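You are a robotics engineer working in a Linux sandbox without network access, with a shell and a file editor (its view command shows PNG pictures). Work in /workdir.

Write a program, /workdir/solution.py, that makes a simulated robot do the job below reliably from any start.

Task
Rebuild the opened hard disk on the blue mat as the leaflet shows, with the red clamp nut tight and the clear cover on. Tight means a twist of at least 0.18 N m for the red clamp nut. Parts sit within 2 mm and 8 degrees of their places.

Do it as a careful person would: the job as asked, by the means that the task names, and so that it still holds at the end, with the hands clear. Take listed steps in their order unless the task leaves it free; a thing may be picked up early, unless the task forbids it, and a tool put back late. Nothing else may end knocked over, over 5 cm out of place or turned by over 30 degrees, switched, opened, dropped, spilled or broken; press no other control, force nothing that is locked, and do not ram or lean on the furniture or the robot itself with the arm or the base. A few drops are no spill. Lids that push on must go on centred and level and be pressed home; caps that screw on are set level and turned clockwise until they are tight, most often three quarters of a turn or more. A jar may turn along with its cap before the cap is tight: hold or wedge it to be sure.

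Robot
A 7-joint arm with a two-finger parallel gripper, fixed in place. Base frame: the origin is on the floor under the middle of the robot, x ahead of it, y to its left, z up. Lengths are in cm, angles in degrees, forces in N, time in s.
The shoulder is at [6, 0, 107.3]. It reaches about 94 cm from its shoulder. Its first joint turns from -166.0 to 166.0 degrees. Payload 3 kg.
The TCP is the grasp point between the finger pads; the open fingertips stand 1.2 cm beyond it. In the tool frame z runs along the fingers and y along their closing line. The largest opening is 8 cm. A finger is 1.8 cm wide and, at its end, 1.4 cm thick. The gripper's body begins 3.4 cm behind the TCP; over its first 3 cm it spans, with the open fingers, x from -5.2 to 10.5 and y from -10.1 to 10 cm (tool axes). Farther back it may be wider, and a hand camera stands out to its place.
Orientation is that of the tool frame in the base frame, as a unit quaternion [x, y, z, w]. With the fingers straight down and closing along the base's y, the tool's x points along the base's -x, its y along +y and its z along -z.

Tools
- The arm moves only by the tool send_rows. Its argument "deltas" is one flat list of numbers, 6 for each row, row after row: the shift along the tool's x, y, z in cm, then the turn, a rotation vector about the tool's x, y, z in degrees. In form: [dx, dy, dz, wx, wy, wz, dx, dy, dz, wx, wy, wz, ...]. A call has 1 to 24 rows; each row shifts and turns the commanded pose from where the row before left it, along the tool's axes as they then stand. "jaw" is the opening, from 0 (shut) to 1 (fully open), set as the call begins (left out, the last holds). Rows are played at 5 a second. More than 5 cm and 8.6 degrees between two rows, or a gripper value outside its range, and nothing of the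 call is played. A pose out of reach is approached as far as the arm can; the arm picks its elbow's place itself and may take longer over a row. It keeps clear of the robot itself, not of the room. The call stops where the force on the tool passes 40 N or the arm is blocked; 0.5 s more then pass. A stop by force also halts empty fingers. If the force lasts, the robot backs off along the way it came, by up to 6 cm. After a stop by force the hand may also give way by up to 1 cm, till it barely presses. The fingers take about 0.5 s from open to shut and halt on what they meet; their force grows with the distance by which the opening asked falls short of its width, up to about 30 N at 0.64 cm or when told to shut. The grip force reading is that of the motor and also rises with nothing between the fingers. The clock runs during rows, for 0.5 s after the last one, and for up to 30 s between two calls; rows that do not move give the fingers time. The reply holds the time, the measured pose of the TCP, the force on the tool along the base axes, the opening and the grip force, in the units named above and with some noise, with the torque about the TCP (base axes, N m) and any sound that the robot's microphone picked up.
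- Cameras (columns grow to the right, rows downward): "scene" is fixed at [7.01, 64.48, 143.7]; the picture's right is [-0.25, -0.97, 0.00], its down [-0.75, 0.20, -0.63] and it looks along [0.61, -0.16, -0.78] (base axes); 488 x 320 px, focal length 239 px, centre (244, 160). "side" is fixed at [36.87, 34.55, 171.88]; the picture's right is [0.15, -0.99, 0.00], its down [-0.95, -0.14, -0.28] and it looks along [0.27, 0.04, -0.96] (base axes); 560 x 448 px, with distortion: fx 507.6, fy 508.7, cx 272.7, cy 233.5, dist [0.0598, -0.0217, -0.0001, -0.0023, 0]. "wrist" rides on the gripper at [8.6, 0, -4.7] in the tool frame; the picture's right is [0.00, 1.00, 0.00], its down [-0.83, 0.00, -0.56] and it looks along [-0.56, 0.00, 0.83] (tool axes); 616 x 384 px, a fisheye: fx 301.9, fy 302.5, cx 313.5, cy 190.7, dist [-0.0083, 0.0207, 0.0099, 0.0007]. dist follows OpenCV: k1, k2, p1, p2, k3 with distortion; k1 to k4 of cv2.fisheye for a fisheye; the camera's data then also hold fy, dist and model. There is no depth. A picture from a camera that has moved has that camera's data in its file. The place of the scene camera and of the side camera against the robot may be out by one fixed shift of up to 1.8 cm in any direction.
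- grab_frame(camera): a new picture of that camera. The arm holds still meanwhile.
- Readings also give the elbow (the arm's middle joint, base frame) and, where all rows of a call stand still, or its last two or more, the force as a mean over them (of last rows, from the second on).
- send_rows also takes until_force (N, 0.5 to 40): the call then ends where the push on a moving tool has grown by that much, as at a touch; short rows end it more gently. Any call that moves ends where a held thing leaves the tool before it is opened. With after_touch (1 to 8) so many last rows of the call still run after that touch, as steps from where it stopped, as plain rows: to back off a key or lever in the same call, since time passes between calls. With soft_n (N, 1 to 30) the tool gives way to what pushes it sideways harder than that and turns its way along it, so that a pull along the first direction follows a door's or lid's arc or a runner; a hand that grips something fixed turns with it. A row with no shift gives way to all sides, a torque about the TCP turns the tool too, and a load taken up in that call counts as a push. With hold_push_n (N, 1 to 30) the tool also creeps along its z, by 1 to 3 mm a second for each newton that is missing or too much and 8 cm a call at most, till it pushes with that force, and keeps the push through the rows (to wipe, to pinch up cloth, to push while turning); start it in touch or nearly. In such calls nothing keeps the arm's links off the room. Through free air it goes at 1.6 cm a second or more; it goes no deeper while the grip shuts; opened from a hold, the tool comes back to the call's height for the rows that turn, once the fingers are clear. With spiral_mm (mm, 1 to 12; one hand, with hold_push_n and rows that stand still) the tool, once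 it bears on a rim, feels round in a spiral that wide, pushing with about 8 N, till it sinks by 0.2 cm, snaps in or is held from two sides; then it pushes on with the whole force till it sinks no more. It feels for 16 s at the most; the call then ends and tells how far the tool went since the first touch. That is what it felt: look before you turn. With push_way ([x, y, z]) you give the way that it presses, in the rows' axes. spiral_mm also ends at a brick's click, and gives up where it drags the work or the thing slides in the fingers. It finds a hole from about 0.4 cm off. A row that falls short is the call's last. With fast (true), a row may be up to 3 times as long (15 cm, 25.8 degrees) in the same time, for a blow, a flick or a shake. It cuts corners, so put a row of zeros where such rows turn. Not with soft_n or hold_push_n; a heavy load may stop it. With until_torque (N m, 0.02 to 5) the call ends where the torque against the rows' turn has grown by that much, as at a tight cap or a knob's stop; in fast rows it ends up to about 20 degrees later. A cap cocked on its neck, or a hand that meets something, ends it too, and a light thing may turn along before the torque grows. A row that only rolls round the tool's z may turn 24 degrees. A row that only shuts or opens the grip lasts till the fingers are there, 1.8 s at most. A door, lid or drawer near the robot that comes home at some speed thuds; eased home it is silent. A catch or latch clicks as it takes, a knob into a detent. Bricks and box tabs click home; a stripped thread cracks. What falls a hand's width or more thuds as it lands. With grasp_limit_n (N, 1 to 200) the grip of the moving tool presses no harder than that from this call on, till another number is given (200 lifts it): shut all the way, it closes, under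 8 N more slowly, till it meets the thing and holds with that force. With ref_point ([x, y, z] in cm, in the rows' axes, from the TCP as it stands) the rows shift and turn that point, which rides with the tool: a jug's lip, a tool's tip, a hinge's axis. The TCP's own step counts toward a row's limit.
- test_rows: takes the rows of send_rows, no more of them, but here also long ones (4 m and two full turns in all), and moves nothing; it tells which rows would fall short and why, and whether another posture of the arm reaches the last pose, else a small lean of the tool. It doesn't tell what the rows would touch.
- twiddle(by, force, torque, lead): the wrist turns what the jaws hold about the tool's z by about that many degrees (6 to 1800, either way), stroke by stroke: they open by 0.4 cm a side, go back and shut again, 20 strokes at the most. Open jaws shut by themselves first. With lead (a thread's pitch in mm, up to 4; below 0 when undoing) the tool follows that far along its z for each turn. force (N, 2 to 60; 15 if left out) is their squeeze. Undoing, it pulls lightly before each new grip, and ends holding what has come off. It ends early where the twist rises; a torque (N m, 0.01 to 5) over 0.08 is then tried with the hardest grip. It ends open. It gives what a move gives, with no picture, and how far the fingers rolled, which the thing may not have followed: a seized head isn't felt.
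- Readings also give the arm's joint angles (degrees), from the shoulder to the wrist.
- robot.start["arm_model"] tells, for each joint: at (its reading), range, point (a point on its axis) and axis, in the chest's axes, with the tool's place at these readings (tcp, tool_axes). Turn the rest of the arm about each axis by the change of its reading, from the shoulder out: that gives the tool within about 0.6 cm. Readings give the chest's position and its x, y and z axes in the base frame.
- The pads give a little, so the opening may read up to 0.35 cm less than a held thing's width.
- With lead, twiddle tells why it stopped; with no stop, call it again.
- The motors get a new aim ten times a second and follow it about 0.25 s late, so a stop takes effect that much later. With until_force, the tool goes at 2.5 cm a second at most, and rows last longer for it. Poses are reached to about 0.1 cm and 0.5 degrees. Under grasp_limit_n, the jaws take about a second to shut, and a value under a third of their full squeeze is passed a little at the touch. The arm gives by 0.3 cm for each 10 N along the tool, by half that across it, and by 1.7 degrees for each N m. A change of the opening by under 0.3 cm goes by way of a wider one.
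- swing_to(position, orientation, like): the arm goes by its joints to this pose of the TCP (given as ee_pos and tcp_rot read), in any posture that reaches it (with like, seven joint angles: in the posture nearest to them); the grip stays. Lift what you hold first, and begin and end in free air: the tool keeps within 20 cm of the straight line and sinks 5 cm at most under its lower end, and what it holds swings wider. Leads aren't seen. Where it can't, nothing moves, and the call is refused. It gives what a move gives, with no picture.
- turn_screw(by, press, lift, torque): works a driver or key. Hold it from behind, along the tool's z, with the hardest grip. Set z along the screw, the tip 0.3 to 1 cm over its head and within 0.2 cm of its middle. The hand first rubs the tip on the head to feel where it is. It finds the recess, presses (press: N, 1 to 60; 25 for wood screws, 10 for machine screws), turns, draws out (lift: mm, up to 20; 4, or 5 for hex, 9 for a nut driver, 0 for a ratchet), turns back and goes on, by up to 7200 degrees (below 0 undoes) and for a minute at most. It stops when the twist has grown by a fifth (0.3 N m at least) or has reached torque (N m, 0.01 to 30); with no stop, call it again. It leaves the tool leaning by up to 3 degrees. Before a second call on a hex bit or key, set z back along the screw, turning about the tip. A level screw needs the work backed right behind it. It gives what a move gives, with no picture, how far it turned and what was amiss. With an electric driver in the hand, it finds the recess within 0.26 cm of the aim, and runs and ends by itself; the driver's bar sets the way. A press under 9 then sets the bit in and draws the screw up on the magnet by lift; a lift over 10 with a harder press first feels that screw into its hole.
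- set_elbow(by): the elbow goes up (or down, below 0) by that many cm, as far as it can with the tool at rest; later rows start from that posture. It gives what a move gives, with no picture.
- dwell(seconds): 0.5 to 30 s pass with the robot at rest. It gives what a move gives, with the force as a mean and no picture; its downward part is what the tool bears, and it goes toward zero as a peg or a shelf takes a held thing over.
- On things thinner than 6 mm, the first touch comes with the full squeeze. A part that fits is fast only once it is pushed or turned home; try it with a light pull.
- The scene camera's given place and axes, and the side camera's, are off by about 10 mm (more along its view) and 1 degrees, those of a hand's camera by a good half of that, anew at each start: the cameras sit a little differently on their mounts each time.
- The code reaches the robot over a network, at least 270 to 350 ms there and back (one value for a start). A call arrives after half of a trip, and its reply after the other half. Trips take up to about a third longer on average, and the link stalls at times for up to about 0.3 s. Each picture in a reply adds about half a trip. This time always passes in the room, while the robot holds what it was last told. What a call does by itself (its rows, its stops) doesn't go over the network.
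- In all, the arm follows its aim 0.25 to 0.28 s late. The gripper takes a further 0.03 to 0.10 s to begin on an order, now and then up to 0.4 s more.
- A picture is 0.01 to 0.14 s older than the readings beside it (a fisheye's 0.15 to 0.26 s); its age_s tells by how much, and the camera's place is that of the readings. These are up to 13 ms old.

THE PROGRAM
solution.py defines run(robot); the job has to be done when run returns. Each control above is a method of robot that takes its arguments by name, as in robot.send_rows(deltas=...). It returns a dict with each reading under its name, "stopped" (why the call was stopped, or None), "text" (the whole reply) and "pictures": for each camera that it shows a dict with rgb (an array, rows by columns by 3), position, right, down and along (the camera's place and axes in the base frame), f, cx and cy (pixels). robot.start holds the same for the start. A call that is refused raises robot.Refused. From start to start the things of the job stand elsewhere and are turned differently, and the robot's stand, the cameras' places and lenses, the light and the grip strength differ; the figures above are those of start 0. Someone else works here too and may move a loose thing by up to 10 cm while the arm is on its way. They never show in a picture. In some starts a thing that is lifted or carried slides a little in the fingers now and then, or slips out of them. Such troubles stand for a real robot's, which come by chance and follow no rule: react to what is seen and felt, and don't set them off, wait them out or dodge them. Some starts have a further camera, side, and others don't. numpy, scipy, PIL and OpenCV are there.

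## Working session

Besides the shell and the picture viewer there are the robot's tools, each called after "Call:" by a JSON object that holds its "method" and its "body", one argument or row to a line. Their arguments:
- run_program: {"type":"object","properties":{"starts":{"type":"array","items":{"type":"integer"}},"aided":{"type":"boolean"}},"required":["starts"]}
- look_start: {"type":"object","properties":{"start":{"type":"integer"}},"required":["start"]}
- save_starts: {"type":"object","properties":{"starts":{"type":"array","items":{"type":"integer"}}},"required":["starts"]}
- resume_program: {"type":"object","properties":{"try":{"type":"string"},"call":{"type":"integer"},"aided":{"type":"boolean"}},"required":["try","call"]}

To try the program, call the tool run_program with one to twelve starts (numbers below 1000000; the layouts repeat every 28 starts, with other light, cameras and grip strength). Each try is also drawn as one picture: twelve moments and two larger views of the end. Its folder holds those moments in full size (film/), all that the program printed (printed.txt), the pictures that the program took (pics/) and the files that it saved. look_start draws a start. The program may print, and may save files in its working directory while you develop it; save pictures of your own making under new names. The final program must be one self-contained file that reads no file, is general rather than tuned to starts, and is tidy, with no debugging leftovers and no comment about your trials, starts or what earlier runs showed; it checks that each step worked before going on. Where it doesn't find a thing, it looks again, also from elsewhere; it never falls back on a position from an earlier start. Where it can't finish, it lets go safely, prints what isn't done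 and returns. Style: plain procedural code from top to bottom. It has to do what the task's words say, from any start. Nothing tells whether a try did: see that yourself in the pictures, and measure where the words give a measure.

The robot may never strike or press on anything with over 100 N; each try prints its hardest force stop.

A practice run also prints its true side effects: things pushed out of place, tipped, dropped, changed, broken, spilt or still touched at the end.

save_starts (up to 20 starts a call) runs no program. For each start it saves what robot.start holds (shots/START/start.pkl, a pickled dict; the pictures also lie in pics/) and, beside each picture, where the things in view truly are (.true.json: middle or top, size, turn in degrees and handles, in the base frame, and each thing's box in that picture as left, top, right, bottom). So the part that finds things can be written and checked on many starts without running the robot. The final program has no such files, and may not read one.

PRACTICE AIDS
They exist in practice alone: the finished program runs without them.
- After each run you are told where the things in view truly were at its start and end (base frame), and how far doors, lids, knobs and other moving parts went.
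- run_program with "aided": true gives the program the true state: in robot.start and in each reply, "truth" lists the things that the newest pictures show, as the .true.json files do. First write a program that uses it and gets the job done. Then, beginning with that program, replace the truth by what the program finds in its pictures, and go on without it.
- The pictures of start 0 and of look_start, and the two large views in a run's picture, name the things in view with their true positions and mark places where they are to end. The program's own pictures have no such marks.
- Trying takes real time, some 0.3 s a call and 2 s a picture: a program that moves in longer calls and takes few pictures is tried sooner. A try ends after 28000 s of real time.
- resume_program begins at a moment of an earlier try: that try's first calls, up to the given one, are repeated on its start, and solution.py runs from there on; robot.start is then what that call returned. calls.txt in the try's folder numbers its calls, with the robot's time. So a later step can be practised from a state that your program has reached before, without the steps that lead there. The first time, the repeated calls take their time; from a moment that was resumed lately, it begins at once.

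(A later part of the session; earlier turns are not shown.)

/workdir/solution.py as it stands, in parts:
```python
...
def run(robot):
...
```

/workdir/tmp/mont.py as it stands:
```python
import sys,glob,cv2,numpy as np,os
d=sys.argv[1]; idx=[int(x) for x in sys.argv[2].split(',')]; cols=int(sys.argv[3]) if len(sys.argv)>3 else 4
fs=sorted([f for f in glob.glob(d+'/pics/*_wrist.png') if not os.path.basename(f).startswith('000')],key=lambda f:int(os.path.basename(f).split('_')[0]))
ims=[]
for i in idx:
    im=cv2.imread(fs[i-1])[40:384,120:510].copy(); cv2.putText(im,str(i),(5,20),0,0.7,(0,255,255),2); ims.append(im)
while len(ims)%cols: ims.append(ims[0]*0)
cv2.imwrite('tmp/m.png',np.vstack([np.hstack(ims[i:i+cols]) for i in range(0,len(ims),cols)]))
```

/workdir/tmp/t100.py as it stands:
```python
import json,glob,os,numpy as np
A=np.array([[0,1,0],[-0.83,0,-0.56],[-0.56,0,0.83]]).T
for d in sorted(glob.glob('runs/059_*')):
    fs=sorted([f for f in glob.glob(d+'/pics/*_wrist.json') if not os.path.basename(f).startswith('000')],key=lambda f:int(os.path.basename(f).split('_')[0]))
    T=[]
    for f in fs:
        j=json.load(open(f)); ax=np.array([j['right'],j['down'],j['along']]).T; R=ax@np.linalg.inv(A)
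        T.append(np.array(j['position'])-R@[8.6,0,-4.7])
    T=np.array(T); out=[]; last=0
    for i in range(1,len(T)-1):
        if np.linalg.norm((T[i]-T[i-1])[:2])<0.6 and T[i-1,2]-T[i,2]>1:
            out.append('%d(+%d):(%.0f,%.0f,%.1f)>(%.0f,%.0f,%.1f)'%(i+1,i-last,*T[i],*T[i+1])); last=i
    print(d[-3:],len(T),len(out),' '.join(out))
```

View /workdir/tmp/m2.png

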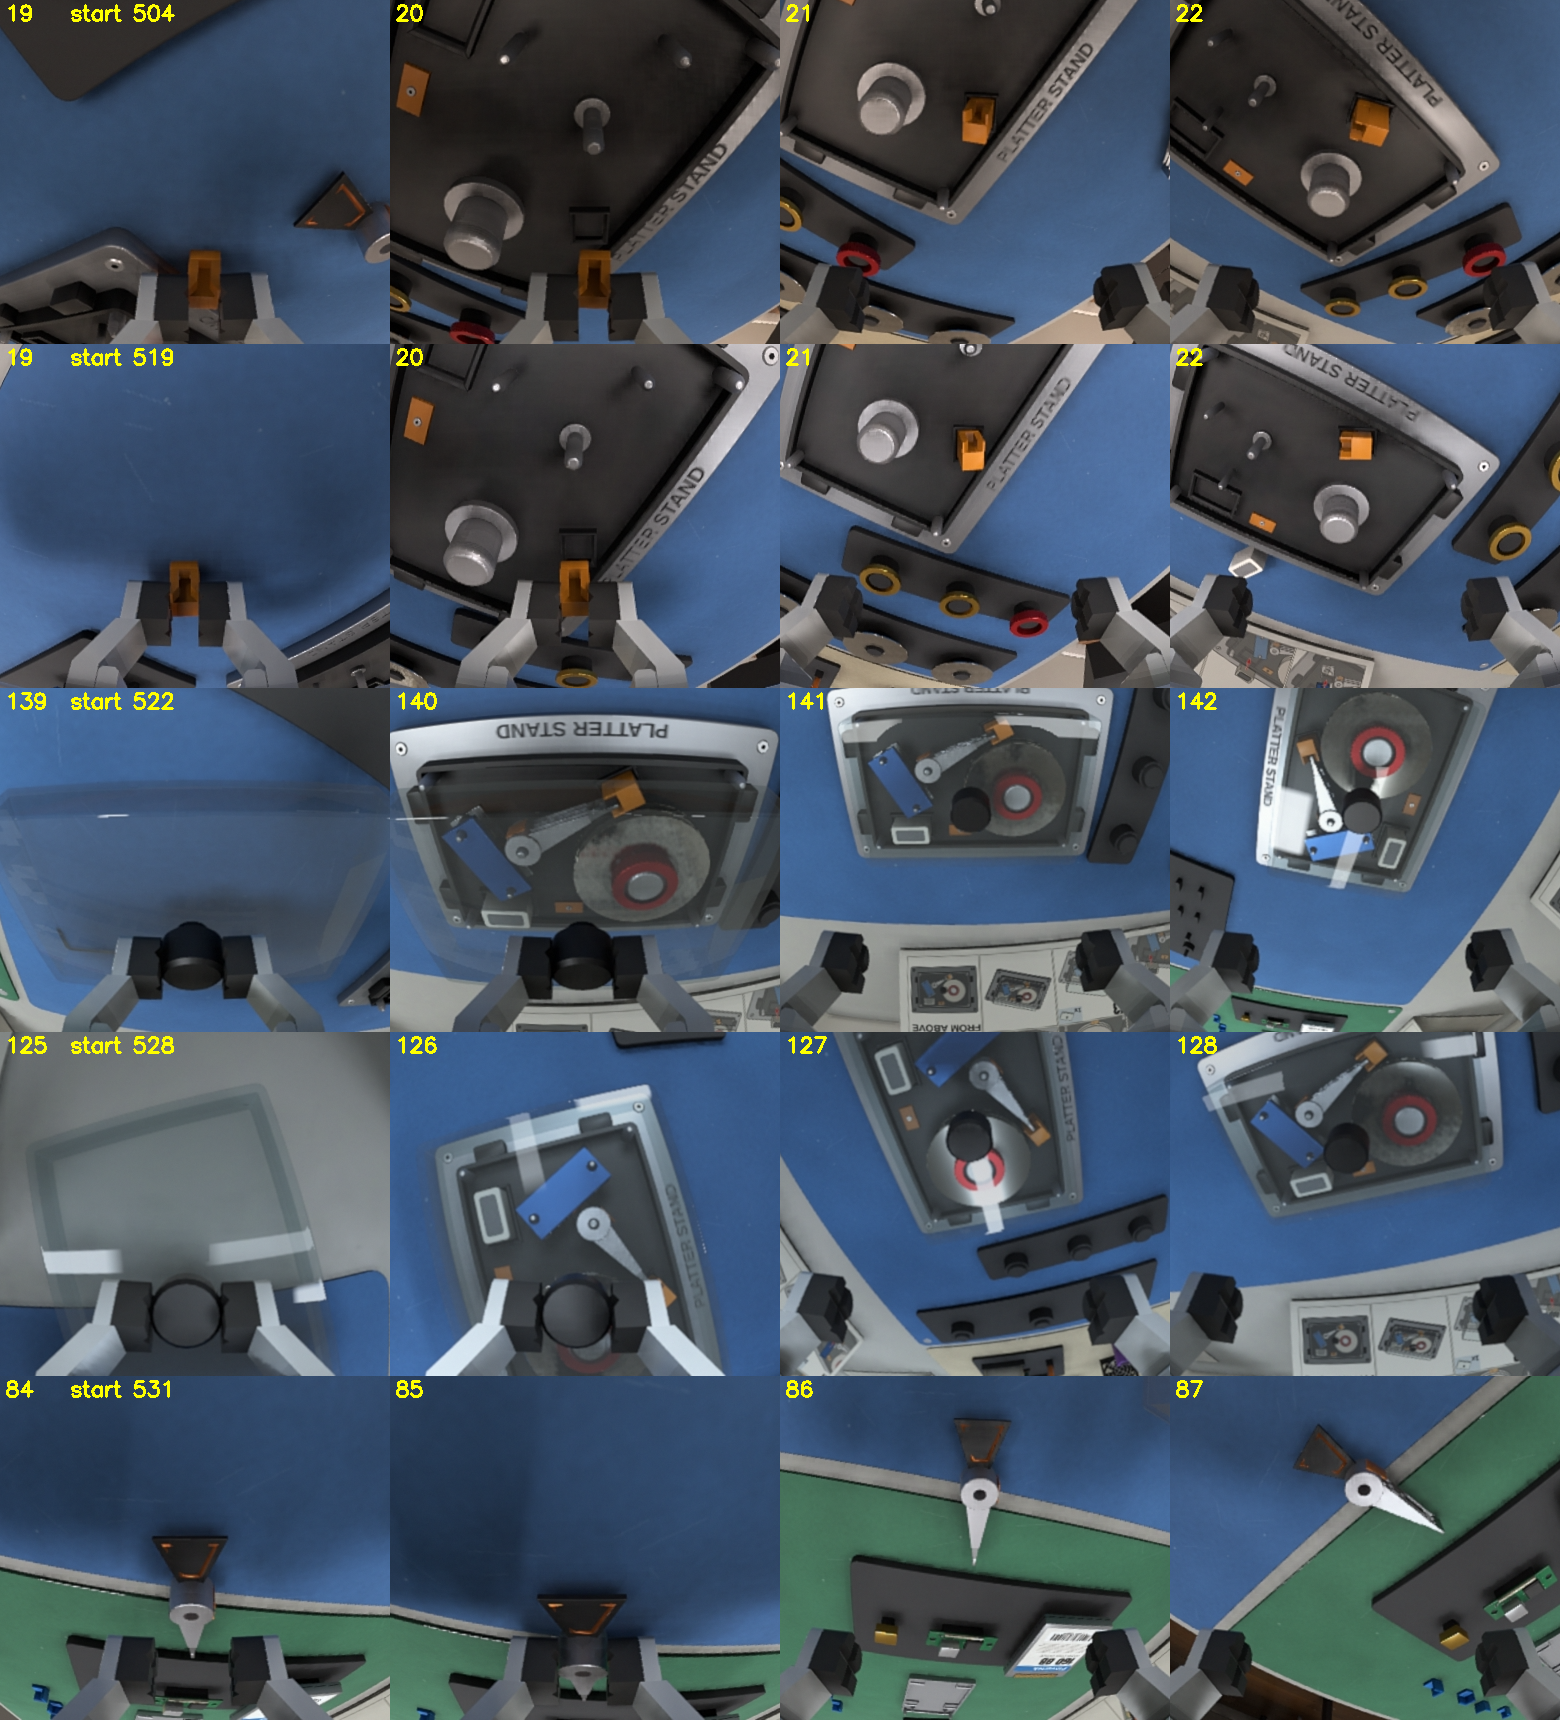

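Call:
{"method": "run_program", "body": {
  "starts": [505,506,507,508,509,510,1015,512,513,515,520,524],
  "aided": false
}}

```text
start 505: the program ran to its end; ended at 831 s after 378 calls; force stops 0; side effects: none; picture: runs/060_start505/film.png
truly, at the start (base frame, cm): platter middle [46.2, 64.1, 77.3], turned -47.0 degrees; spacer ring middle [46.4, 47.3, 77.2], turned -54.0 degrees; platter middle [39.2, 57.6, 77.3], turned -47.0 degrees; spacer ring middle [41.6, 43.8, 77.2], turned -54.0 degrees; platter middle [32.3, 51.2, 77.3], turned -47.0 degrees; orange head ramp middle [58.0, 10.7, 75.9], turned 113.0 degrees; silver magnet yoke middle [59.1, 21.1, 77.1], turned -49.0 degrees; head stack middle [53.7, 25.9, 75.9], turned -137.0 degrees; blue magnet yoke middle [61.8, 18.0, 76.9], turned -49.0 degrees; white air filter middle [81.1, 34.6, 76.0], turned -171.0 degrees; clear service cover middle [72.9, 26.7, 77.3], turned 122.0 degrees; red clamp nut middle [36.9, 40.3, 77.4], turned -54.0 degrees; parts board middle [62.9, 16.7, 76.4], turned -49.0 degrees; brass chip shield middle [82.9, 4.1, 76.9], turned -45.0 degrees; blue corner bumper middle [83.4, -5.7, 75.8], turned -37.0 degrees; green bridge board middle [86.5, 7.6, 77.0], turned -45.0 degrees
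truly, at the end (base frame, cm): platter middle [55.8, 43.5, 77.8], turned 37.0 degrees; spacer ring middle [55.8, 43.5, 77.6], turned 42.0 degrees; platter middle [55.8, 43.5, 77.3], turned -62.0 degrees; spacer ring middle [55.8, 43.5, 77.0], turned -67.0 degrees; platter middle [55.8, 43.5, 76.8], turned -63.0 degrees; orange head ramp middle [53.9, 39.9, 77.0], turned -17.0 degrees; silver magnet yoke middle [60.5, 37.9, 76.8], turned -17.0 degrees; head stack middle [57.7, 38.7, 77.3], turned -17.0 degrees; blue magnet yoke middle [60.5, 37.9, 77.4], turned -17.0 degrees; white air filter middle [62.9, 40.7, 77.1], turned -46.0 degrees; clear service cover middle [57.6, 41.4, 79.0], turned 135.0 degrees; red clamp nut middle [55.8, 43.5, 78.3], turned -108.0 degrees; ring board middle [41.6, 43.8, 76.2], turned -54.0 degrees; leaflet middle [83.6, 57.0, 88.3], turned -45.0 degrees; parts board middle [62.9, 16.8, 76.4], turned -49.0 degrees; platter board middle [39.2, 57.6, 76.4], turned -47.0 degrees
All parts are fitted, the nut is tight and the cover is on.

start 506: the program ran to its end; ended at 942 s after 435 calls; force stops 0; side effects: none; picture: runs/060_start506/film.png
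truly, at the start (base frame, cm): platter middle [43.7, 54.7, 77.3], turned -45.0 degrees; spacer ring middle [49.8, 44.1, 77.2], turned -57.0 degrees; platter middle [37.0, 48.0, 77.3], turned -45.0 degrees; spacer ring middle [44.9, 40.9, 77.2], turned -57.0 degrees; platter middle [30.3, 41.3, 77.3], turned -45.0 degrees; orange head ramp middle [65.8, 25.3, 75.9], turned 23.0 degrees; silver magnet yoke middle [57.3, 17.5, 77.1], turned -44.0 degrees; head stack middle [54.8, 9.4, 75.9], turned 140.0 degrees; blue magnet yoke middle [60.3, 14.6, 76.9], turned -44.0 degrees; white air filter middle [58.8, 47.7, 76.0], turned -80.0 degrees; clear service cover middle [78.3, 16.2, 77.3], turned 147.0 degrees; red clamp nut middle [40.0, 37.7, 77.4], turned -57.0 degrees; purple cache battery middle [19.4, 53.4, 77.3], turned -57.0 degrees; black fan middle [13.8, 59.0, 78.2], turned -35.0 degrees; orange boot stick middle [27.1, 62.6, 78.2], turned -45.0 degrees; thumb nut middle [1.8, 68.9, 76.2], turned -45.0 degrees
truly, at the end (base frame, cm): platter middle [55.8, 36.5, 77.8], turned 110.0 degrees; spacer ring middle [55.8, 36.4, 77.6], turned 104.0 degrees; platter middle [55.8, 36.4, 77.3], turned -114.0 degrees; spacer ring middle [55.8, 36.4, 77.0], turned -66.0 degrees; platter middle [55.8, 36.4, 76.8], turned -56.0 degrees; orange head ramp middle [53.9, 32.8, 77.0], turned -17.0 degrees; silver magnet yoke middle [60.5, 30.8, 76.8], turned -17.0 degrees; head stack middle [57.7, 31.7, 77.3], turned -16.0 degrees; blue magnet yoke middle [60.5, 30.8, 77.4], turned -17.0 degrees; white air filter middle [62.9, 33.6, 77.1], turned -45.0 degrees; clear service cover middle [57.7, 34.3, 79.0], turned 135.0 degrees; red clamp nut middle [55.8, 36.4, 78.3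], turned -146.0 degrees; ring board middle [44.9, 40.9, 76.2], turned -57.0 degrees; parts board middle [61.5, 13.5, 76.4], turned -44.0 degrees; leaflet middle [84.5, 50.2, 88.3], turned -51.0 degrees; platter board middle [37.0, 48.0, 76.4], turned -45.0 degrees
All parts are fitted, the nut is tight and the cover is on.

start 507: the program ran to its end; ended at 841 s after 408 calls; force stops 0; side effects: none; picture: runs/060_start507/film.png
truly, at the start (base frame, cm): platter middle [38.6, 64.2, 77.3], turned -46.0 degrees; spacer ring middle [47.3, 55.5, 77.2], turned -53.0 degrees; platter middle [31.8, 57.5, 77.3], turned -46.0 degrees; spacer ring middle [42.6, 52.0, 77.2], turned -53.0 degrees; platter middle [25.0, 50.9, 77.3], turned -46.0 degrees; orange head ramp middle [36.0, 33.9, 75.9], turned -47.0 degrees; silver magnet yoke middle [49.5, 32.3, 77.1], turned -49.0 degrees; head stack middle [61.7, 41.5, 77.5], turned -22.0 degrees; blue magnet yoke middle [52.2, 29.1, 76.9], turned -49.0 degrees; white air filter middle [63.8, 33.4, 76.0], turned 81.0 degrees; clear service cover middle [78.6, 29.4, 77.3], turned -64.0 degrees; red clamp nut middle [37.9, 48.5, 77.4], turned -53.0 degrees; parts board middle [53.2, 27.8, 76.4], turned -49.0 degrees
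truly, at the end (base frame, cm): platter middle [52.2, 47.0, 77.8], turned -70.0 degrees; spacer ring middle [52.3, 47.0, 77.6], turned -63.0 degrees; platter middle [52.3, 47.1, 77.3], turned -65.0 degrees; spacer ring middle [52.3, 47.0, 77.0], turned -65.0 degrees; platter middle [52.3, 47.0, 76.8], turned -68.0 degrees; orange head ramp middle [50.3, 43.5, 77.0], turned -16.0 degrees; silver magnet yoke middle [56.9, 41.5, 76.8], turned -17.0 degrees; head stack middle [54.2, 42.3, 77.3], turned -18.0 degrees; blue magnet yoke middle [56.9, 41.5, 77.4], turned -17.0 degrees; white air filter middle [59.4, 44.3, 77.1], turned 135.0 degrees; clear service cover middle [54.2, 44.9, 79.0], turned -45.0 degrees; red clamp nut middle [52.3, 47.0, 78.3], turned -171.0 degrees; ring board middle [42.6, 52.0, 76.2], turned -53.0 degrees; parts board middle [53.2, 27.8, 76.4], turned -49.0 degrees; leaflet middle [70.9, 70.1, 88.3], turned -40.0 degrees; platter board middle [31.8, 57.5, 76.4], turned -46.0 degrees
All parts are fitted, the nut is tight and the cover is on.

start 508: the program ran to its end; ended at 771 s after 362 calls; force stops 0; side effects: none; picture: runs/060_start508/film.png
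truly, at the start (base frame, cm): platter middle [46.1, 63.8, 77.3], turned -47.0 degrees; spacer ring middle [43.6, 49.4, 77.2], turned -44.0 degrees; platter middle [39.2, 57.2, 77.3], turned -47.0 degrees; spacer ring middle [39.5, 45.2, 77.2], turned -44.0 degrees; platter middle [32.3, 50.7, 77.3], turned -47.0 degrees; orange head ramp middle [45.7, 39.3, 75.9], turned -96.0 degrees; silver magnet yoke middle [51.8, 25.3, 77.1], turned -54.0 degrees; head stack middle [61.1, 12.1, 76.2], turned -70.0 degrees; blue magnet yoke middle [54.3, 21.9, 76.9], turned -54.0 degrees; white air filter middle [65.6, 50.3, 76.0], turned 84.0 degrees; clear service cover middle [74.5, 26.7, 77.3], turned 157.0 degrees; red clamp nut middle [35.4, 40.9, 77.4], turned -44.0 degrees; ring board middle [39.5, 45.2, 76.2], turned -44.0 degrees; platter board middle [39.2, 57.2, 76.4], turned -47.0 degrees; purple cache battery middle [19.4, 60.5, 77.3], turned -57.0 degrees; orange boot stick middle [27.1, 69.7, 78.2], turned -45.0 degrees
truly, at the end (base frame, cm): platter middle [55.8, 43.5, 77.8], turned -167.0 degrees; spacer ring middle [55.8, 43.5, 77.6], turned -172.0 degrees; platter middle [55.8, 43.5, 77.3], turned -67.0 degrees; spacer ring middle [55.8, 43.5, 77.0], turned -59.0 degrees; platter middle [55.8, 43.5, 76.8], turned -61.0 degrees; orange head ramp middle [53.9, 39.9, 77.0], turned -17.0 degrees; silver magnet yoke middle [60.5, 37.9, 76.8], turned -17.0 degrees; head stack middle [57.7, 38.8, 77.3], turned -15.0 degrees; blue magnet yoke middle [60.5, 37.9, 77.4], turned -17.0 degrees; white air filter middle [62.9, 40.7, 77.1], turned 136.0 degrees; clear service cover middle [57.6, 41.4, 79.0], turned 135.0 degrees; red clamp nut middle [55.8,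 43.5, 78.3], turned -113.0 degrees; ring board middle [39.5, 45.2, 76.2], turned -44.0 degrees; parts board middle [55.2, 20.6, 76.4], turned -54.0 degrees; platter board middle [39.2, 57.2, 76.4], turned -47.0 degrees; leaflet middle [79.6, 64.7, 88.3], turned -48.0 degrees
All parts are fitted, the nut is tight and the cover is on.

start 509: the program ran to its end; ended at 763 s after 366 calls; force stops 0; side effects: none; picture: runs/060_start509/film.png
truly, at the start (base frame, cm): platter middle [46.8, 58.4, 77.3], turned -43.0 degrees; spacer ring middle [52.7, 50.4, 77.2], turned -31.0 degrees; platter middle [40.3, 51.5, 77.3], turned -43.0 degrees; spacer ring middle [49.7, 45.3, 77.2], turned -31.0 degrees; platter middle [33.8, 44.6, 77.3], turned -43.0 degrees; orange head ramp middle [55.4, 33.0, 75.9], turned -55.0 degrees; silver magnet yoke middle [62.7, 22.5, 77.1], turned -54.0 degrees; head stack middle [66.7, 5.7, 75.9], turned -91.0 degrees; blue magnet yoke middle [65.2, 19.1, 76.9], turned -54.0 degrees; white air filter middle [51.0, 32.8, 76.0], turned 148.0 degrees; clear service cover middle [77.5, 28.5, 77.3], turned 43.0 degrees; red clamp nut middle [46.7, 40.3, 77.4], turned -31.0 degrees; parts board middle [66.2, 17.7, 76.4], turned -54.0 degrees; ring board middle [49.7, 45.3, 76.2], turned -31.0 degrees; platter board middle [40.3, 51.5, 76.4], turned -43.0 degrees
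truly, at the end (base frame, cm): platter middle [59.3, 39.9, 77.8], turned -128.0 degrees; spacer ring middle [59.3, 40.0, 77.6], turned 137.0 degrees; platter middle [59.3, 39.9, 77.3], turned 167.0 degrees; spacer ring middle [59.4, 40.0, 77.0], turned -147.0 degrees; platter middle [59.4, 39.9, 76.8], turned -52.0 degrees; orange head ramp middle [57.5, 36.4, 77.0], turned -16.0 degrees; silver magnet yoke middle [64.0, 34.4, 76.8], turned -17.0 degrees; head stack middle [61.3, 35.2, 77.3], turned -17.0 degrees; blue magnet yoke middle [64.0, 34.4, 77.4], turned -17.0 degrees; white air filter middle [66.4, 37.2, 77.1], turned 135.0 degrees; clear service cover middle [61.2, 37.8, 79.0], turned -45.0 degrees; red clamp nut middle [59.3, 40.0, 78.3], turned -130.0 degrees; ring board middle [49.7, 45.3, 76.2], turned -31.0 degrees; parts board middle [66.2, 17.7, 76.4], turned -54.0 degrees; platter board middle [40.3, 51.5, 76.4], turned -43.0 degrees; leaflet middle [84.1, 61.4, 88.3], turned -47.0 degrees
All parts are fitted, the nut is tight and the cover is on.

start 510: the program ran to its end; ended at 850 s after 408 calls; force stops 0; side effects: none; picture: runs/060_start510/film.png
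truly, at the start (base frame, cm): platter middle [44.9, 55.8, 77.3], turned -44.0 degrees; spacer ring middle [44.7, 43.1, 77.2], turned -32.0 degrees; platter middle [38.2, 49.1, 77.3], turned -44.0 degrees; spacer ring middle [41.5, 38.1, 77.2], turned -32.0 degrees; platter middle [31.6, 42.3, 77.3], turned -44.0 degrees; orange head ramp middle [42.0, 15.5, 75.7], turned -45.0 degrees; silver magnet yoke middle [57.4, 15.7, 77.1], turned -35.0 degrees; head stack middle [67.5, 16.2, 75.9], turned 130.0 degrees; blue magnet yoke middle [60.8, 13.3, 76.9], turned -35.0 degrees; white air filter middle [67.2, -1.2, 76.0], turned -114.0 degrees; clear service cover middle [75.8, 23.5, 77.3], turned 116.0 degrees; red clamp nut middle [38.4, 33.1, 77.4], turned -32.0 degrees; purple cache battery middle [19.4, 53.4, 77.3], turned -57.0 degrees; orange boot stick middle [27.1, 62.6, 78.2], turned -45.0 degrees; black fan middle [13.8, 59.0, 78.2], turned -35.0 degrees; platter board middle [38.2, 49.1, 76.4], turned -44.0 degrees
truly, at the end (base frame, cm): platter middle [55.8, 36.4, 77.8], turned -63.0 degrees; spacer ring middle [55.8, 36.4, 77.6], turned -44.0 degrees; platter middle [55.8, 36.4, 77.3], turned -52.0 degrees; spacer ring middle [55.8, 36.4, 77.0], turned -44.0 degrees; platter middle [55.8, 36.4, 76.8], turned -56.0 degrees; orange head ramp middle [53.9, 32.9, 77.0], turned -17.0 degrees; silver magnet yoke middle [60.5, 30.9, 76.8], turned -17.0 degrees; head stack middle [57.7, 31.7, 77.3], turned -17.0 degrees; blue magnet yoke middle [60.5, 30.8, 77.4], turned -18.0 degrees; white air filter middle [62.9, 33.7, 77.1], turned -45.0 degrees; clear service cover middle [57.7, 34.3, 79.0], turned 135.0 degrees; red clamp nut middle [55.8, 36.4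, 78.3], turned -58.0 degrees; ring board middle [41.5, 38.1, 76.2], turned -32.0 degrees; parts board middle [62.1, 12.4, 76.4], turned -35.0 degrees; platter board middle [38.2, 49.1, 76.4], turned -44.0 degrees; leaflet middle [83.3, 51.4, 88.3], turned -40.0 degrees
All parts are fitted, the nut is tight and the cover is on.

start 1015: the program ran to its end; ended at 771 s after 378 calls; force stops 0; side effects: none; picture: runs/060_start1015/film.png
truly, at the start (base frame, cm): platter middle [6.6, 78.9, 77.3], turned 3.0 degrees; spacer ring middle [17.2, 69.9, 77.2], turned 16.0 degrees; platter middle [7.1, 69.5, 77.3], turned 3.0 degrees; spacer ring middle [18.8, 64.2, 77.2], turned 16.0 degrees; platter middle [7.7, 60.0, 77.3], turned 3.0 degrees; orange head ramp middle [36.1, 59.9, 75.9], turned 63.0 degrees; silver magnet yoke middle [46.7, 56.9, 77.1], turned 3.0 degrees; head stack middle [59.3, 55.3, 76.5], turned -125.0 degrees; blue magnet yoke middle [50.9, 57.1, 76.9], turned 3.0 degrees; white air filter middle [29.4, 61.7, 76.0], turned 41.0 degrees; clear service cover middle [52.7, 71.2, 77.3], turned -174.0 degrees; red clamp nut middle [20.4, 58.6, 77.4], turned 16.0 degrees; purple cache battery middle [-9.0, 56.5, 77.3], turned -12.0 degrees; black fan middle [-17.0, 56.5, 78.2], turned 10.0 degrees; orange boot stick middle [-10.1, 68.4, 78.2], turned 0.0 degrees; red controller card middle [-17.0, 73.0, 79.0], turned 0.0 degrees
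truly, at the end (base frame, cm): platter middle [28.7, 70.2, 77.8], turned -94.0 degrees; spacer ring middle [28.7, 70.2, 77.6], turned -87.0 degrees; platter middle [28.7, 70.2, 77.3], turned 7.0 degrees; spacer ring middle [28.7, 70.2, 77.0], turned 9.0 degrees; platter middle [28.7, 70.2, 76.8], turned 7.0 degrees; orange head ramp middle [29.9, 66.3, 77.0], turned 28.0 degrees; silver magnet yoke middle [36.0, 69.6, 76.8], turned 28.0 degrees; head stack middle [33.4, 68.2, 77.3], turned 27.0 degrees; blue magnet yoke middle [36.0, 69.6, 77.4], turned -152.0 degrees; white air filter middle [35.7, 73.3, 77.1], turned 0.0 degrees; clear service cover middle [31.5, 70.0, 79.0], turned 180.0 degrees; red clamp nut middle [28.7, 70.2, 78.3], turned -34.0 degrees; ring board middle [18.8, 64.2, 76.2], turned 16.0 degrees; platter board middle [7.1, 69.5, 76.4], turned 3.0 degrees; leaflet middle [29.0, 100.0, 88.3], turned -2.0 degrees; parts board middle [52.5, 57.2, 76.4], turned 3.0 degrees
All parts are fitted, the nut is tight and the cover is on.

start 512: the program ran to its end; ended at 780 s after 389 calls; force stops 0; side effects: none; picture: runs/060_start512/film.png
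truly, at the start (base frame, cm): platter middle [37.6, 64.1, 77.3], turned -43.0 degrees; spacer ring middle [37.1, 50.8, 77.2], turned -45.0 degrees; platter middle [31.1, 57.2, 77.3], turned -43.0 degrees; spacer ring middle [32.9, 46.6, 77.2], turned -45.0 degrees; platter middle [24.6, 50.2, 77.3], turned -43.0 degrees; orange head ramp middle [57.2, 48.2, 75.9], turned 58.0 degrees; silver magnet yoke middle [51.7, 18.8, 77.1], turned -46.0 degrees; head stack middle [51.8, 40.1, 77.0], turned 107.0 degrees; blue magnet yoke middle [54.6, 15.8, 76.9], turned -46.0 degrees; white air filter middle [42.9, 19.6, 76.0], turned -131.0 degrees; clear service cover middle [65.4, 32.5, 77.3], turned -124.0 degrees; red clamp nut middle [28.8, 42.5, 77.4], turned -45.0 degrees; parts board middle [55.7, 14.6, 76.4], turned -46.0 degrees; brass chip shield middle [75.8, 4.1, 76.9], turned -45.0 degrees; blue corner bumper middle [76.4, -5.7, 75.8], turned -37.0 degrees; green bridge board middle [79.4, 7.6, 77.0], turned -45.0 degrees
truly, at the end (base frame, cm): platter middle [48.7, 43.5, 77.8], turned -62.0 degrees; spacer ring middle [48.7, 43.5, 77.6], turned -60.0 degrees; platter middle [48.7, 43.5, 77.3], turned -62.0 degrees; spacer ring middle [48.8, 43.5, 77.0], turned -60.0 degrees; platter middle [48.7, 43.5, 76.8], turned -65.0 degrees; orange head ramp middle [46.8, 39.9, 77.0], turned -17.0 degrees; silver magnet yoke middle [53.4, 37.9, 76.8], turned -17.0 degrees; head stack middle [50.7, 38.8, 77.3], turned -17.0 degrees; blue magnet yoke middle [53.4, 37.9, 77.4], turned -17.0 degrees; white air filter middle [55.8, 40.7, 77.1], turned 135.0 degrees; clear service cover middle [50.6, 41.4, 79.0], turned -45.0 degrees; red clamp nut middle [48.7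, 43.5, 78.3], turned -96.0 degrees; ring board middle [32.9, 46.6, 76.2], turned -45.0 degrees; platter board middle [31.1, 57.2, 76.4], turned -43.0 degrees; parts board middle [55.7, 14.6, 76.4], turned -46.0 degrees; leaflet middle [65.0, 70.5, 88.3], turned -43.0 degrees
All parts are fitted, the nut is tight and the cover is on.

start 513: the program ran to its end; ended at 891 s after 404 calls; force stops 0; side effects: none; picture: runs/060_start513/film.png
truly, at the start (base frame, cm): platter middle [17.4, 64.5, 77.3], turned 0.0 degrees; spacer ring middle [27.6, 56.6, 77.2], turned 7.0 degrees; platter middle [17.3, 55.0, 77.3], turned 0.0 degrees; spacer ring middle [28.3, 50.7, 77.2], turned 7.0 degrees; platter middle [17.3, 45.5, 77.3], turned 0.0 degrees; orange head ramp middle [37.5, 43.9, 75.9], turned -18.0 degrees; silver magnet yoke middle [51.0, 44.7, 77.1], turned 9.0 degrees; head stack middle [56.6, 38.2, 76.0], turned -52.0 degrees; blue magnet yoke middle [55.1, 45.4, 76.9], turned 9.0 degrees; white air filter middle [30.2, 74.1, 76.0], turned -75.0 degrees; clear service cover middle [63.5, 64.5, 77.3], turned -160.0 degrees; red clamp nut middle [28.9, 44.9, 77.4], turned 7.0 degrees; orange boot stick middle [-0.1, 58.4, 78.2], turned 0.0 degrees; platter board middle [17.3, 55.0, 76.4], turned 0.0 degrees; white dust filter middle [2.1, 65.5, 78.8], turned 0.0 degrees; purple cache battery middle [1.0, 46.5, 77.3], turned -12.0 degrees
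truly, at the end (base frame, cm): platter middle [38.7, 60.2, 77.8], turned -114.0 degrees; spacer ring middle [38.7, 60.2, 77.6], turned -105.0 degrees; platter middle [38.7, 60.2, 77.3], turned 11.0 degrees; spacer ring middle [38.7, 60.2, 77.0], turned 0.0 degrees; platter middle [38.7, 60.2, 76.8], turned -64.0 degrees; orange head ramp middle [39.9, 56.4, 77.0], turned 28.0 degrees; silver magnet yoke middle [46.0, 59.6, 76.8], turned 28.0 degrees; head stack middle [43.4, 58.2, 77.3], turned 26.0 degrees; blue magnet yoke middle [46.0, 59.6, 77.4], turned 28.0 degrees; white air filter middle [45.8, 63.3, 77.1], turned 0.0 degrees; clear service cover middle [41.5, 60.0, 79.0], turned -180.0 degrees; red clamp nut middle [38.7, 60.2, 78.3], turned -52.0 degrees; ring board middle [28.3, 50.7, 76.2], turned 7.0 degrees; parts board middle [56.7, 45.7, 76.4], turned 9.0 degrees; leaflet middle [36.7, 89.3, 88.3], turned 3.0 degrees; platter board middle [17.3, 55.0, 76.4], turned 0.0 degrees
All parts are fitted, the nut is tight and the cover is on.

start 515: the program ran to its end; ended at 765 s after 363 calls; force stops 0; side effects: none; picture: runs/060_start515/film.png
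truly, at the start (base frame, cm): platter middle [44.5, 62.9, 77.3], turned -45.0 degrees; spacer ring middle [55.8, 57.6, 77.2], turned -44.0 degrees; platter middle [37.8, 56.2, 77.3], turned -45.0 degrees; spacer ring middle [51.7, 53.4, 77.2], turned -44.0 degrees; platter middle [31.1, 49.5, 77.3], turned -45.0 degrees; orange head ramp middle [30.7, 40.0, 75.9], turned -141.0 degrees; silver magnet yoke middle [57.1, 25.2, 77.1], turned -49.0 degrees; head stack middle [58.8, 12.1, 76.0], turned -162.0 degrees; blue magnet yoke middle [59.8, 22.1, 76.9], turned -49.0 degrees; white air filter middle [59.2, 52.4, 76.0], turned 99.0 degrees; clear service cover middle [81.2, 25.1, 77.3], turned -117.0 degrees; red clamp nut middle [47.6, 49.2, 77.4], turned -44.0 degrees; purple cache battery middle [19.4, 60.5, 77.3], turned -57.0 degrees; black fan middle [13.8, 66.1, 78.2], turned -35.0 degrees; orange boot stick middle [27.1, 69.7, 78.2], turned -45.0 degrees; platter board middle [37.8, 56.2, 76.4], turned -45.0 degrees
truly, at the end (base frame, cm): platter middle [55.8, 43.5, 77.8], turned -63.0 degrees; spacer ring middle [55.8, 43.5, 77.6], turned -52.0 degrees; platter middle [55.8, 43.5, 77.3], turned -56.0 degrees; spacer ring middle [55.8, 43.5, 77.0], turned -51.0 degrees; platter middle [55.8, 43.5, 76.8], turned -60.0 degrees; orange head ramp middle [53.9, 39.9, 77.0], turned -17.0 degrees; silver magnet yoke middle [60.5, 37.9, 76.8], turned -17.0 degrees; head stack middle [57.7, 38.8, 77.3], turned -15.0 degrees; blue magnet yoke middle [60.5, 37.9, 77.4], turned -17.0 degrees; white air filter middle [62.9, 40.7, 77.1], turned 134.0 degrees; clear service cover middle [57.7, 41.4, 79.0], turned -45.0 degrees; red clamp nut middle [55.8,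 43.5, 78.3], turned -86.0 degrees; ring board middle [51.7, 53.4, 76.2], turned -44.0 degrees; parts board middle [60.9, 20.9, 76.4], turned -49.0 degrees; platter board middle [37.8, 56.2, 76.4], turned -45.0 degrees; leaflet middle [82.9, 59.1, 88.3], turned -53.0 degrees
All parts are fitted, the nut is tight and the cover is on.

start 520: the program ran to its end; ended at 865 s after 371 calls; force stops 0; side effects: none; picture: runs/060_start520/film.png
truly, at the start (base frame, cm): platter middle [48.1, 59.4, 77.3], turned -45.0 degrees; spacer ring middle [53.4, 47.6, 77.2], turned -45.0 degrees; platter middle [41.4, 52.7, 77.3], turned -45.0 degrees; spacer ring middle [49.2, 43.4, 77.2], turned -45.0 degrees; platter middle [34.6, 46.0, 77.3], turned -45.0 degrees; orange head ramp middle [26.8, 44.0, 75.9], turned -71.0 degrees; silver magnet yoke middle [63.6, 17.1, 77.1], turned -44.0 degrees; head stack middle [57.1, 22.2, 75.9], turned -150.0 degrees; blue magnet yoke middle [66.6, 14.2, 76.9], turned -44.0 degrees; white air filter middle [79.0, 37.4, 76.0], turned -122.0 degrees; clear service cover middle [79.7, 24.5, 77.3], turned 137.0 degrees; red clamp nut middle [45.0, 39.3, 77.4], turned -45.0 degrees; parts board middle [67.8, 13.1, 76.4], turned -44.0 degrees; ring board middle [49.2, 43.4, 76.2], turned -45.0 degrees
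truly, at the end (base frame, cm): platter middle [59.3, 40.0, 77.8], turned -151.0 degrees; spacer ring middle [59.3, 40.0, 77.6], turned -149.0 degrees; platter middle [59.3, 39.9, 77.3], turned -79.0 degrees; spacer ring middle [59.3, 40.0, 77.0], turned -56.0 degrees; platter middle [59.3, 39.9, 76.8], turned -57.0 degrees; orange head ramp middle [57.4, 36.4, 77.0], turned -17.0 degrees; silver magnet yoke middle [64.0, 34.4, 76.8], turned -17.0 degrees; head stack middle [61.2, 35.2, 77.3], turned -17.0 degrees; blue magnet yoke middle [64.1, 34.4, 77.4], turned -17.0 degrees; white air filter middle [66.5, 37.2, 77.1], turned -45.0 degrees; clear service cover middle [61.2, 37.8, 79.0], turned 135.0 degrees; red clamp nut middle [59.3, 40.0, 78.3], turned -164.0 degrees; ring board middle [49.2, 43.4, 76.2], turned -45.0 degrees; platter board middle [41.4, 52.7, 76.4], turned -45.0 degrees; parts board middle [67.8, 13.1, 76.4], turned -44.0 degrees; leaflet middle [86.9, 57.5, 88.3], turned -41.0 degrees
All parts are fitted, the nut is tight and the cover is on.

start 524: the program ran to its end; ended at 815 s after 368 calls; force stops 0; side effects: none; picture: runs/060_start524/film.png
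truly, at the start (base frame, cm): platter middle [51.6, 62.9, 77.3], turned -45.0 degrees; spacer ring middle [62.1, 57.8, 77.2], turned -43.0 degrees; platter middle [44.9, 56.2, 77.3], turned -45.0 degrees; spacer ring middle [58.0, 53.5, 77.2], turned -43.0 degrees; platter middle [38.2, 49.5, 77.3], turned -45.0 degrees; orange head ramp middle [49.8, 40.5, 75.9], turned 146.0 degrees; silver magnet yoke middle [66.4, 22.9, 77.1], turned -45.0 degrees; head stack middle [63.7, 14.5, 75.9], turned -103.0 degrees; blue magnet yoke middle [69.4, 19.9, 76.9], turned -45.0 degrees; white air filter middle [61.4, 31.2, 76.0], turned 15.0 degrees; clear service cover middle [82.1, 28.3, 77.3], turned -9.0 degrees; red clamp nut middle [54.0, 49.2, 77.4], turned -43.0 degrees; parts board middle [70.5, 18.8, 76.4], turned -45.0 degrees
truly, at the end (base frame, cm): platter middle [62.8, 43.5, 77.8], turned -62.0 degrees; spacer ring middle [62.8, 43.5, 77.6], turned -52.0 degrees; platter middle [62.8, 43.5, 77.3], turned -53.0 degrees; spacer ring middle [62.8, 43.5, 77.0], turned -51.0 degrees; platter middle [62.8, 43.5, 76.8], turned -53.0 degrees; orange head ramp middle [60.9, 40.0, 77.0], turned -17.0 degrees; silver magnet yoke middle [67.5, 37.9, 76.8], turned -17.0 degrees; head stack middle [64.8, 38.8, 77.3], turned -17.0 degrees; blue magnet yoke middle [67.6, 37.9, 77.4], turned -17.0 degrees; white air filter middle [70.0, 40.7, 77.1], turned -44.0 degrees; clear service cover middle [64.7, 41.4, 79.0], turned -45.0 degrees; red clamp nut middle [62.9, 43.5, 78.3], turned -100.0 degrees; ring board middle [58.0, 53.5, 76.2], turned -43.0 degrees; platter board middle [44.9, 56.2, 76.4], turned -45.0 degrees; parts board middle [70.5, 18.8, 76.4], turned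 -45.0 degrees; leaflet middle [87.6, 64.3, 88.3], turned -48.0 degrees
All parts are fitted, the nut is tight and the cover is on.
```

```bash
cd /workdir; md5sum solution.py; sed -i 's/059_/060_/' tmp/t100.py; python3 tmp/t100.py
```

```text
4ea85bf6672e202be914c2d80d5346b8  solution.py
015 119 12 19(+18):(36,60,77.1)>(30,66,79.8) 27(+8):(8,60,78.1)>(29,70,80.8) 35(+8):(19,64,78.1)>(29,70,81.0) 43(+8):(7,69,78.0)>(29,70,80.8) 51(+8):(17,70,78.0)>(29,70,81.1) 59(+8):(7,79,78.1)>(28,70,80.8) 67(+8):(20,59,78.2)>(29,70,81.2) 77(+10):(47,57,77.6)>(36,70,80.3) 85(+8):(59,55,77.5)>(34,69,81.2) 93(+8):(51,57,77.6)>(36,70,80.5) 107(+14):(30,56,77.3)>(36,73,79.9) 115(+8):(52,71,79.3)>(31,70,83.1)
505 119 12 25(+24):(58,11,77.1)>(54,40,79.7) 33(+8):(32,51,78.0)>(56,43,80.9) 41(+8):(42,44,78.1)>(56,44,81.1) 49(+8):(39,58,78.1)>(56,44,81.1) 57(+8):(46,47,78.1)>(56,44,81.1) 65(+8):(46,64,78.2)>(56,44,80.9) 73(+8):(37,40,78.2)>(56,43,81.1) 83(+10):(59,21,77.6)>(60,38,80.5) 91(+8):(53,25,76.9)>(59,39,81.3) 99(+8):(62,18,77.8)>(60,38,80.7) 107(+8):(81,35,77.2)>(63,41,80.1) 115(+8):(73,27,79.3)>(58,41,83.2)
506 144 13 19(+18):(66,25,77.2)>(54,32,79.9) 27(+8):(30,41,78.1)>(56,36,80.7) 35(+8):(45,41,78.1)>(56,36,81.0) 43(+8):(37,48,78.1)>(43,47,83.4) 68(+25):(49,41,78.0)>(56,36,81.1) 82(+14):(50,44,78.1)>(56,36,81.1) 90(+8):(44,55,78.1)>(56,36,80.8) 98(+8):(40,38,78.2)>(56,36,81.0) 108(+10):(57,17,77.7)>(60,31,80.5) 116(+8):(54,10,77.0)>(58,31,81.3) 124(+8):(60,15,77.9)>(60,31,80.6) 132(+8):(59,48,77.5)>(63,34,80.4) 140(+8):(78,16,79.4)>(58,34,83.4)
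507 134 13 19(+18):(63,41,78.6)>(42,39,78.4) 40(+21):(41,27,77.1)>(50,44,79.9) 48(+8):(25,51,78.1)>(52,47,80.8) 56(+8):(43,52,78.2)>(52,47,81.2) 64(+8):(32,58,78.1)>(52,47,81.0) 72(+8):(47,56,78.1)>(52,47,81.1) 80(+8):(39,64,78.2)>(52,47,80.9) 88(+8):(38,49,78.2)>(52,47,81.2) 98(+10):(49,32,77.8)>(57,42,80.5) 106(+8):(42,39,77.0)>(55,42,81.2) 114(+8):(52,29,77.8)>(57,42,80.6) 122(+8):(64,33,77.5)>(59,44,80.3) 130(+8):(79,30,79.5)>(54,45,83.3)
508 113 12 19(+18):(46,39,77.3)>(54,40,79.9) 27(+8):(32,51,78.1)>(56,44,80.8) 35(+8):(39,45,78.1)>(56,44,81.1) 43(+8):(39,57,78.2)>(56,43,81.0) 51(+8):(44,49,78.1)>(56,44,81.0) 59(+8):(46,64,78.2)>(56,43,80.9) 67(+8):(35,41,78.2)>(56,43,81.0) 77(+10):(52,25,77.7)>(60,38,80.4) 85(+8):(61,11,77.1)>(58,39,81.3) 93(+8):(54,22,77.9)>(60,38,80.6) 101(+8):(65,50,77.3)>(62,40,79.9) 109(+8):(74,27,79.4)>(58,41,83.2)
509 114 12 19(+18):(55,33,77.5)>(58,36,80.2) 27(+8):(34,45,78.2)>(59,40,81.0) 35(+8):(50,45,78.1)>(59,40,81.1) 44(+9):(40,52,78.3)>(59,40,81.1) 52(+8):(53,50,78.1)>(59,40,81.0) 60(+8):(47,58,78.2)>(59,40,81.0) 68(+8):(47,40,78.3)>(59,40,81.4) 78(+10):(63,23,77.8)>(64,34,80.6) 86(+8):(67,5,77.0)>(62,35,81.2) 94(+8):(65,19,77.9)>(64,34,80.7) 102(+8):(51,33,77.3)>(67,37,80.1) 110(+8):(78,28,79.4)>(61,38,83.4)
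510 113 12 19(+18):(42,16,77.2)>(54,33,79.9) 27(+8):(32,42,78.1)>(56,36,80.9) 35(+8):(42,38,78.1)>(56,36,81.2) 43(+8):(38,49,78.2)>(56,36,81.1) 51(+8):(45,43,78.1)>(56,37,81.0) 59(+8):(45,56,78.2)>(56,37,81.0) 67(+8):(38,33,78.2)>(56,37,81.2) 77(+10):(57,16,77.7)>(60,31,80.3) 85(+8):(67,17,77.2)>(59,31,81.5) 93(+8):(61,13,77.9)>(60,31,80.6) 101(+8):(67,-1,77.3)>(63,34,80.2) 109(+8):(76,24,79.3)>(58,34,83.1)
512 122 13 19(+18):(52,41,78.2)>(36,35,78.3) 28(+9):(57,48,77.3)>(47,40,79.9) 36(+8):(25,50,78.1)>(49,44,80.9) 44(+8):(33,47,78.1)>(49,44,81.0) 52(+8):(31,57,78.1)>(49,44,81.0) 60(+8):(37,51,78.2)>(49,44,81.2) 68(+8):(38,64,78.2)>(49,44,81.0) 76(+8):(29,43,78.3)>(49,44,81.2) 86(+10):(52,19,77.7)>(53,38,80.5) 94(+8):(36,35,77.0)>(52,39,81.2) 102(+8):(55,16,77.8)>(53,38,80.4) 110(+8):(43,20,77.5)>(56,41,80.4) 118(+8):(65,33,79.3)>(51,41,83.3)
513 130 13 19(+18):(38,44,77.2)>(40,56,79.9) 27(+8):(17,46,78.3)>(32,59,83.2) 44(+17):(37,58,78.6)>(39,60,81.0) 52(+8):(28,51,78.1)>(39,60,81.2) 60(+8):(17,55,78.1)>(39,60,80.8) 68(+8):(27,57,78.1)>(39,60,81.0) 76(+8):(17,64,78.2)>(39,60,80.9) 84(+8):(29,45,78.2)>(39,60,81.2) 94(+10):(51,45,77.7)>(46,59,80.4) 102(+8):(57,37,77.0)>(44,59,81.4) 110(+8):(55,45,77.8)>(46,59,80.4) 118(+8):(30,74,77.4)>(46,63,80.2) 126(+8):(63,64,79.2)>(41,60,83.1)
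515 113 12 19(+18):(31,40,77.1)>(54,40,79.9) 27(+8):(31,49,78.2)>(56,44,81.0) 35(+8):(52,53,78.2)>(56,43,81.1) 43(+8):(38,56,78.2)>(56,44,81.0) 51(+8):(56,58,78.1)>(56,44,81.1) 59(+8):(45,63,78.1)>(56,43,80.9) 67(+8):(48,49,78.3)>(56,43,81.3) 77(+10):(57,25,77.6)>(60,38,80.4) 85(+8):(58,12,77.0)>(58,39,81.3) 93(+8):(60,22,77.9)>(60,38,80.8) 101(+8):(59,52,77.5)>(63,41,80.3) 109(+8):(81,25,79.4)>(58,41,83.4)
520 113 12 19(+18):(27,44,77.1)>(58,36,79.7) 27(+8):(35,46,78.1)>(59,40,80.9) 35(+8):(49,44,78.2)>(59,40,81.1) 43(+8):(41,53,78.1)>(59,40,81.1) 51(+8):(53,48,78.1)>(59,40,81.0) 59(+8):(48,60,78.2)>(59,40,80.9) 67(+8):(45,39,78.2)>(59,40,81.3) 77(+10):(63,17,77.7)>(64,35,80.5) 85(+8):(56,22,77.0)>(62,35,81.3) 93(+8):(67,14,77.8)>(64,35,80.7) 101(+8):(79,37,77.3)>(66,37,80.2) 109(+8):(80,25,79.2)>(61,38,83.3)
524 114 12 19(+18):(50,41,77.3)>(61,40,80.0) 28(+9):(38,50,78.2)>(63,44,81.0) 36(+8):(58,54,78.2)>(63,44,81.1) 44(+8):(45,56,78.2)>(63,44,81.1) 52(+8):(62,58,78.2)>(63,43,80.9) 60(+8):(52,63,78.2)>(63,44,80.8) 68(+8):(54,49,78.2)>(63,44,81.2) 78(+10):(66,23,77.8)>(67,38,80.5) 86(+8):(64,14,77.1)>(66,38,81.5) 94(+8):(69,20,77.9)>(67,38,80.7) 102(+8):(61,31,77.4)>(70,41,80.3) 110(+8):(82,28,79.5)>(65,41,83.5)
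```

```bash
cd /workdir; python3 - <<'EOF'
import subprocess,cv2,numpy as np
rows=[]
for s,idx in ((506,'43,44,65,144'),(513,'27,28,41,130')):
    subprocess.run(['python3','tmp/mont.py',f'runs/060_start{s}',idx]); im=cv2.imread('tmp/m.png'); cv2.putText(im,f'start {s}',(70,20),0,0.7,(0,255,255),2); rows.append(im)
cv2.imwrite('tmp/m2.png',np.vstack(rows))
EOF
cmp solution.py runs/060_start524/solution.py && echo same; grep -n "^import\|^from\|open(\|print(" solution.py; grep -n "#" solution.py | grep -v -- "-----" | cut -c1-150
```

```text
same
16:from itertools import product
18:import cv2
19:import numpy as np
20:from scipy.ndimage import binary_fill_holes
21:from scipy.optimize import least_squares
22:from scipy.spatial.transform import Rotation
1326:def imprint(model, p, R, view):
1372:            grip["imprint"] = imprint(model, *held_pose(grip), view)
1661:            print("The arm found no way to the bench.")
1663:            print("The drive on the blue mat was not found.")
1669:        print("The work was broken off:", repr(error))
1672:    print("Not fitted: " + ", ".join(left) if left else "All parts are fitted, the nut is tight and the cover is on.")
26:MOUNT = np.array([8.58, 0.0, -4.75])  # the wrist camera in the tool frame
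27:BENCH_HEIGHT = 75.2  # a rough value for the first look; the drive then gives the true one
30:# What is known so far: the latest reply, the tool's measured pose (p, R) and commanded pose (aim), the camera's
31:# calibration, the mat, its boards, the drive, the loose and the fitted parts, and the tool poses that failed.
111:BLUE, DARK, PALE, GREY, AMBER, RED, LINES = range(7)  # channels: six colours, then lines by their direction
196:# An edge is six vectors: a point, the way along it, the normals of its two faces (the second is zero for a marking
197:# on one face), the way outward, and how the colour changes on going outward.
198:# A zone is a point, the normal there and a colour.
199:# A lump is a box or a post: its middle, its three half sizes, the radius of its corners and its yaw.
454:# The leaflet's steps, in the drive's frame: the part, its spot, the height of its foot, its yaw and the height at
455:# which its pin or pocket begins. The nut's height is the one at which it meets the thread.
657:# Points on the gripper's body and its camera, in the tool frame.
663:TRAVEL_HEIGHT = 5.0  # of the hand and its load over the mat, which clears the tallest part
665:# Joint angles: the hand in front of the robot, and the way there from behind the mast at the robot's back left.
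1106:PITCHES = (0, 5, -5, 10, -10, 15, -15, 20, -20, 25, -25, 32, 38, 44)  # of the tool about its closing line
1107:GAPS_LEFT = (0.0, 0.15, 0.3, 0.45)  # how far over its place a part may be let go where the fingers have no room
1108:GRAZE = 100  # the cost of a pose in which the fingers may brush something
1109:ROLLING_JAW = 4.0  # the opening that leaves the head stack room to roll over between the fingers
1233:        swivel = turned(33 * rest[2, 2] * np.cross(rest[:, 0], back))  # upside down, it pivots on its tip
```

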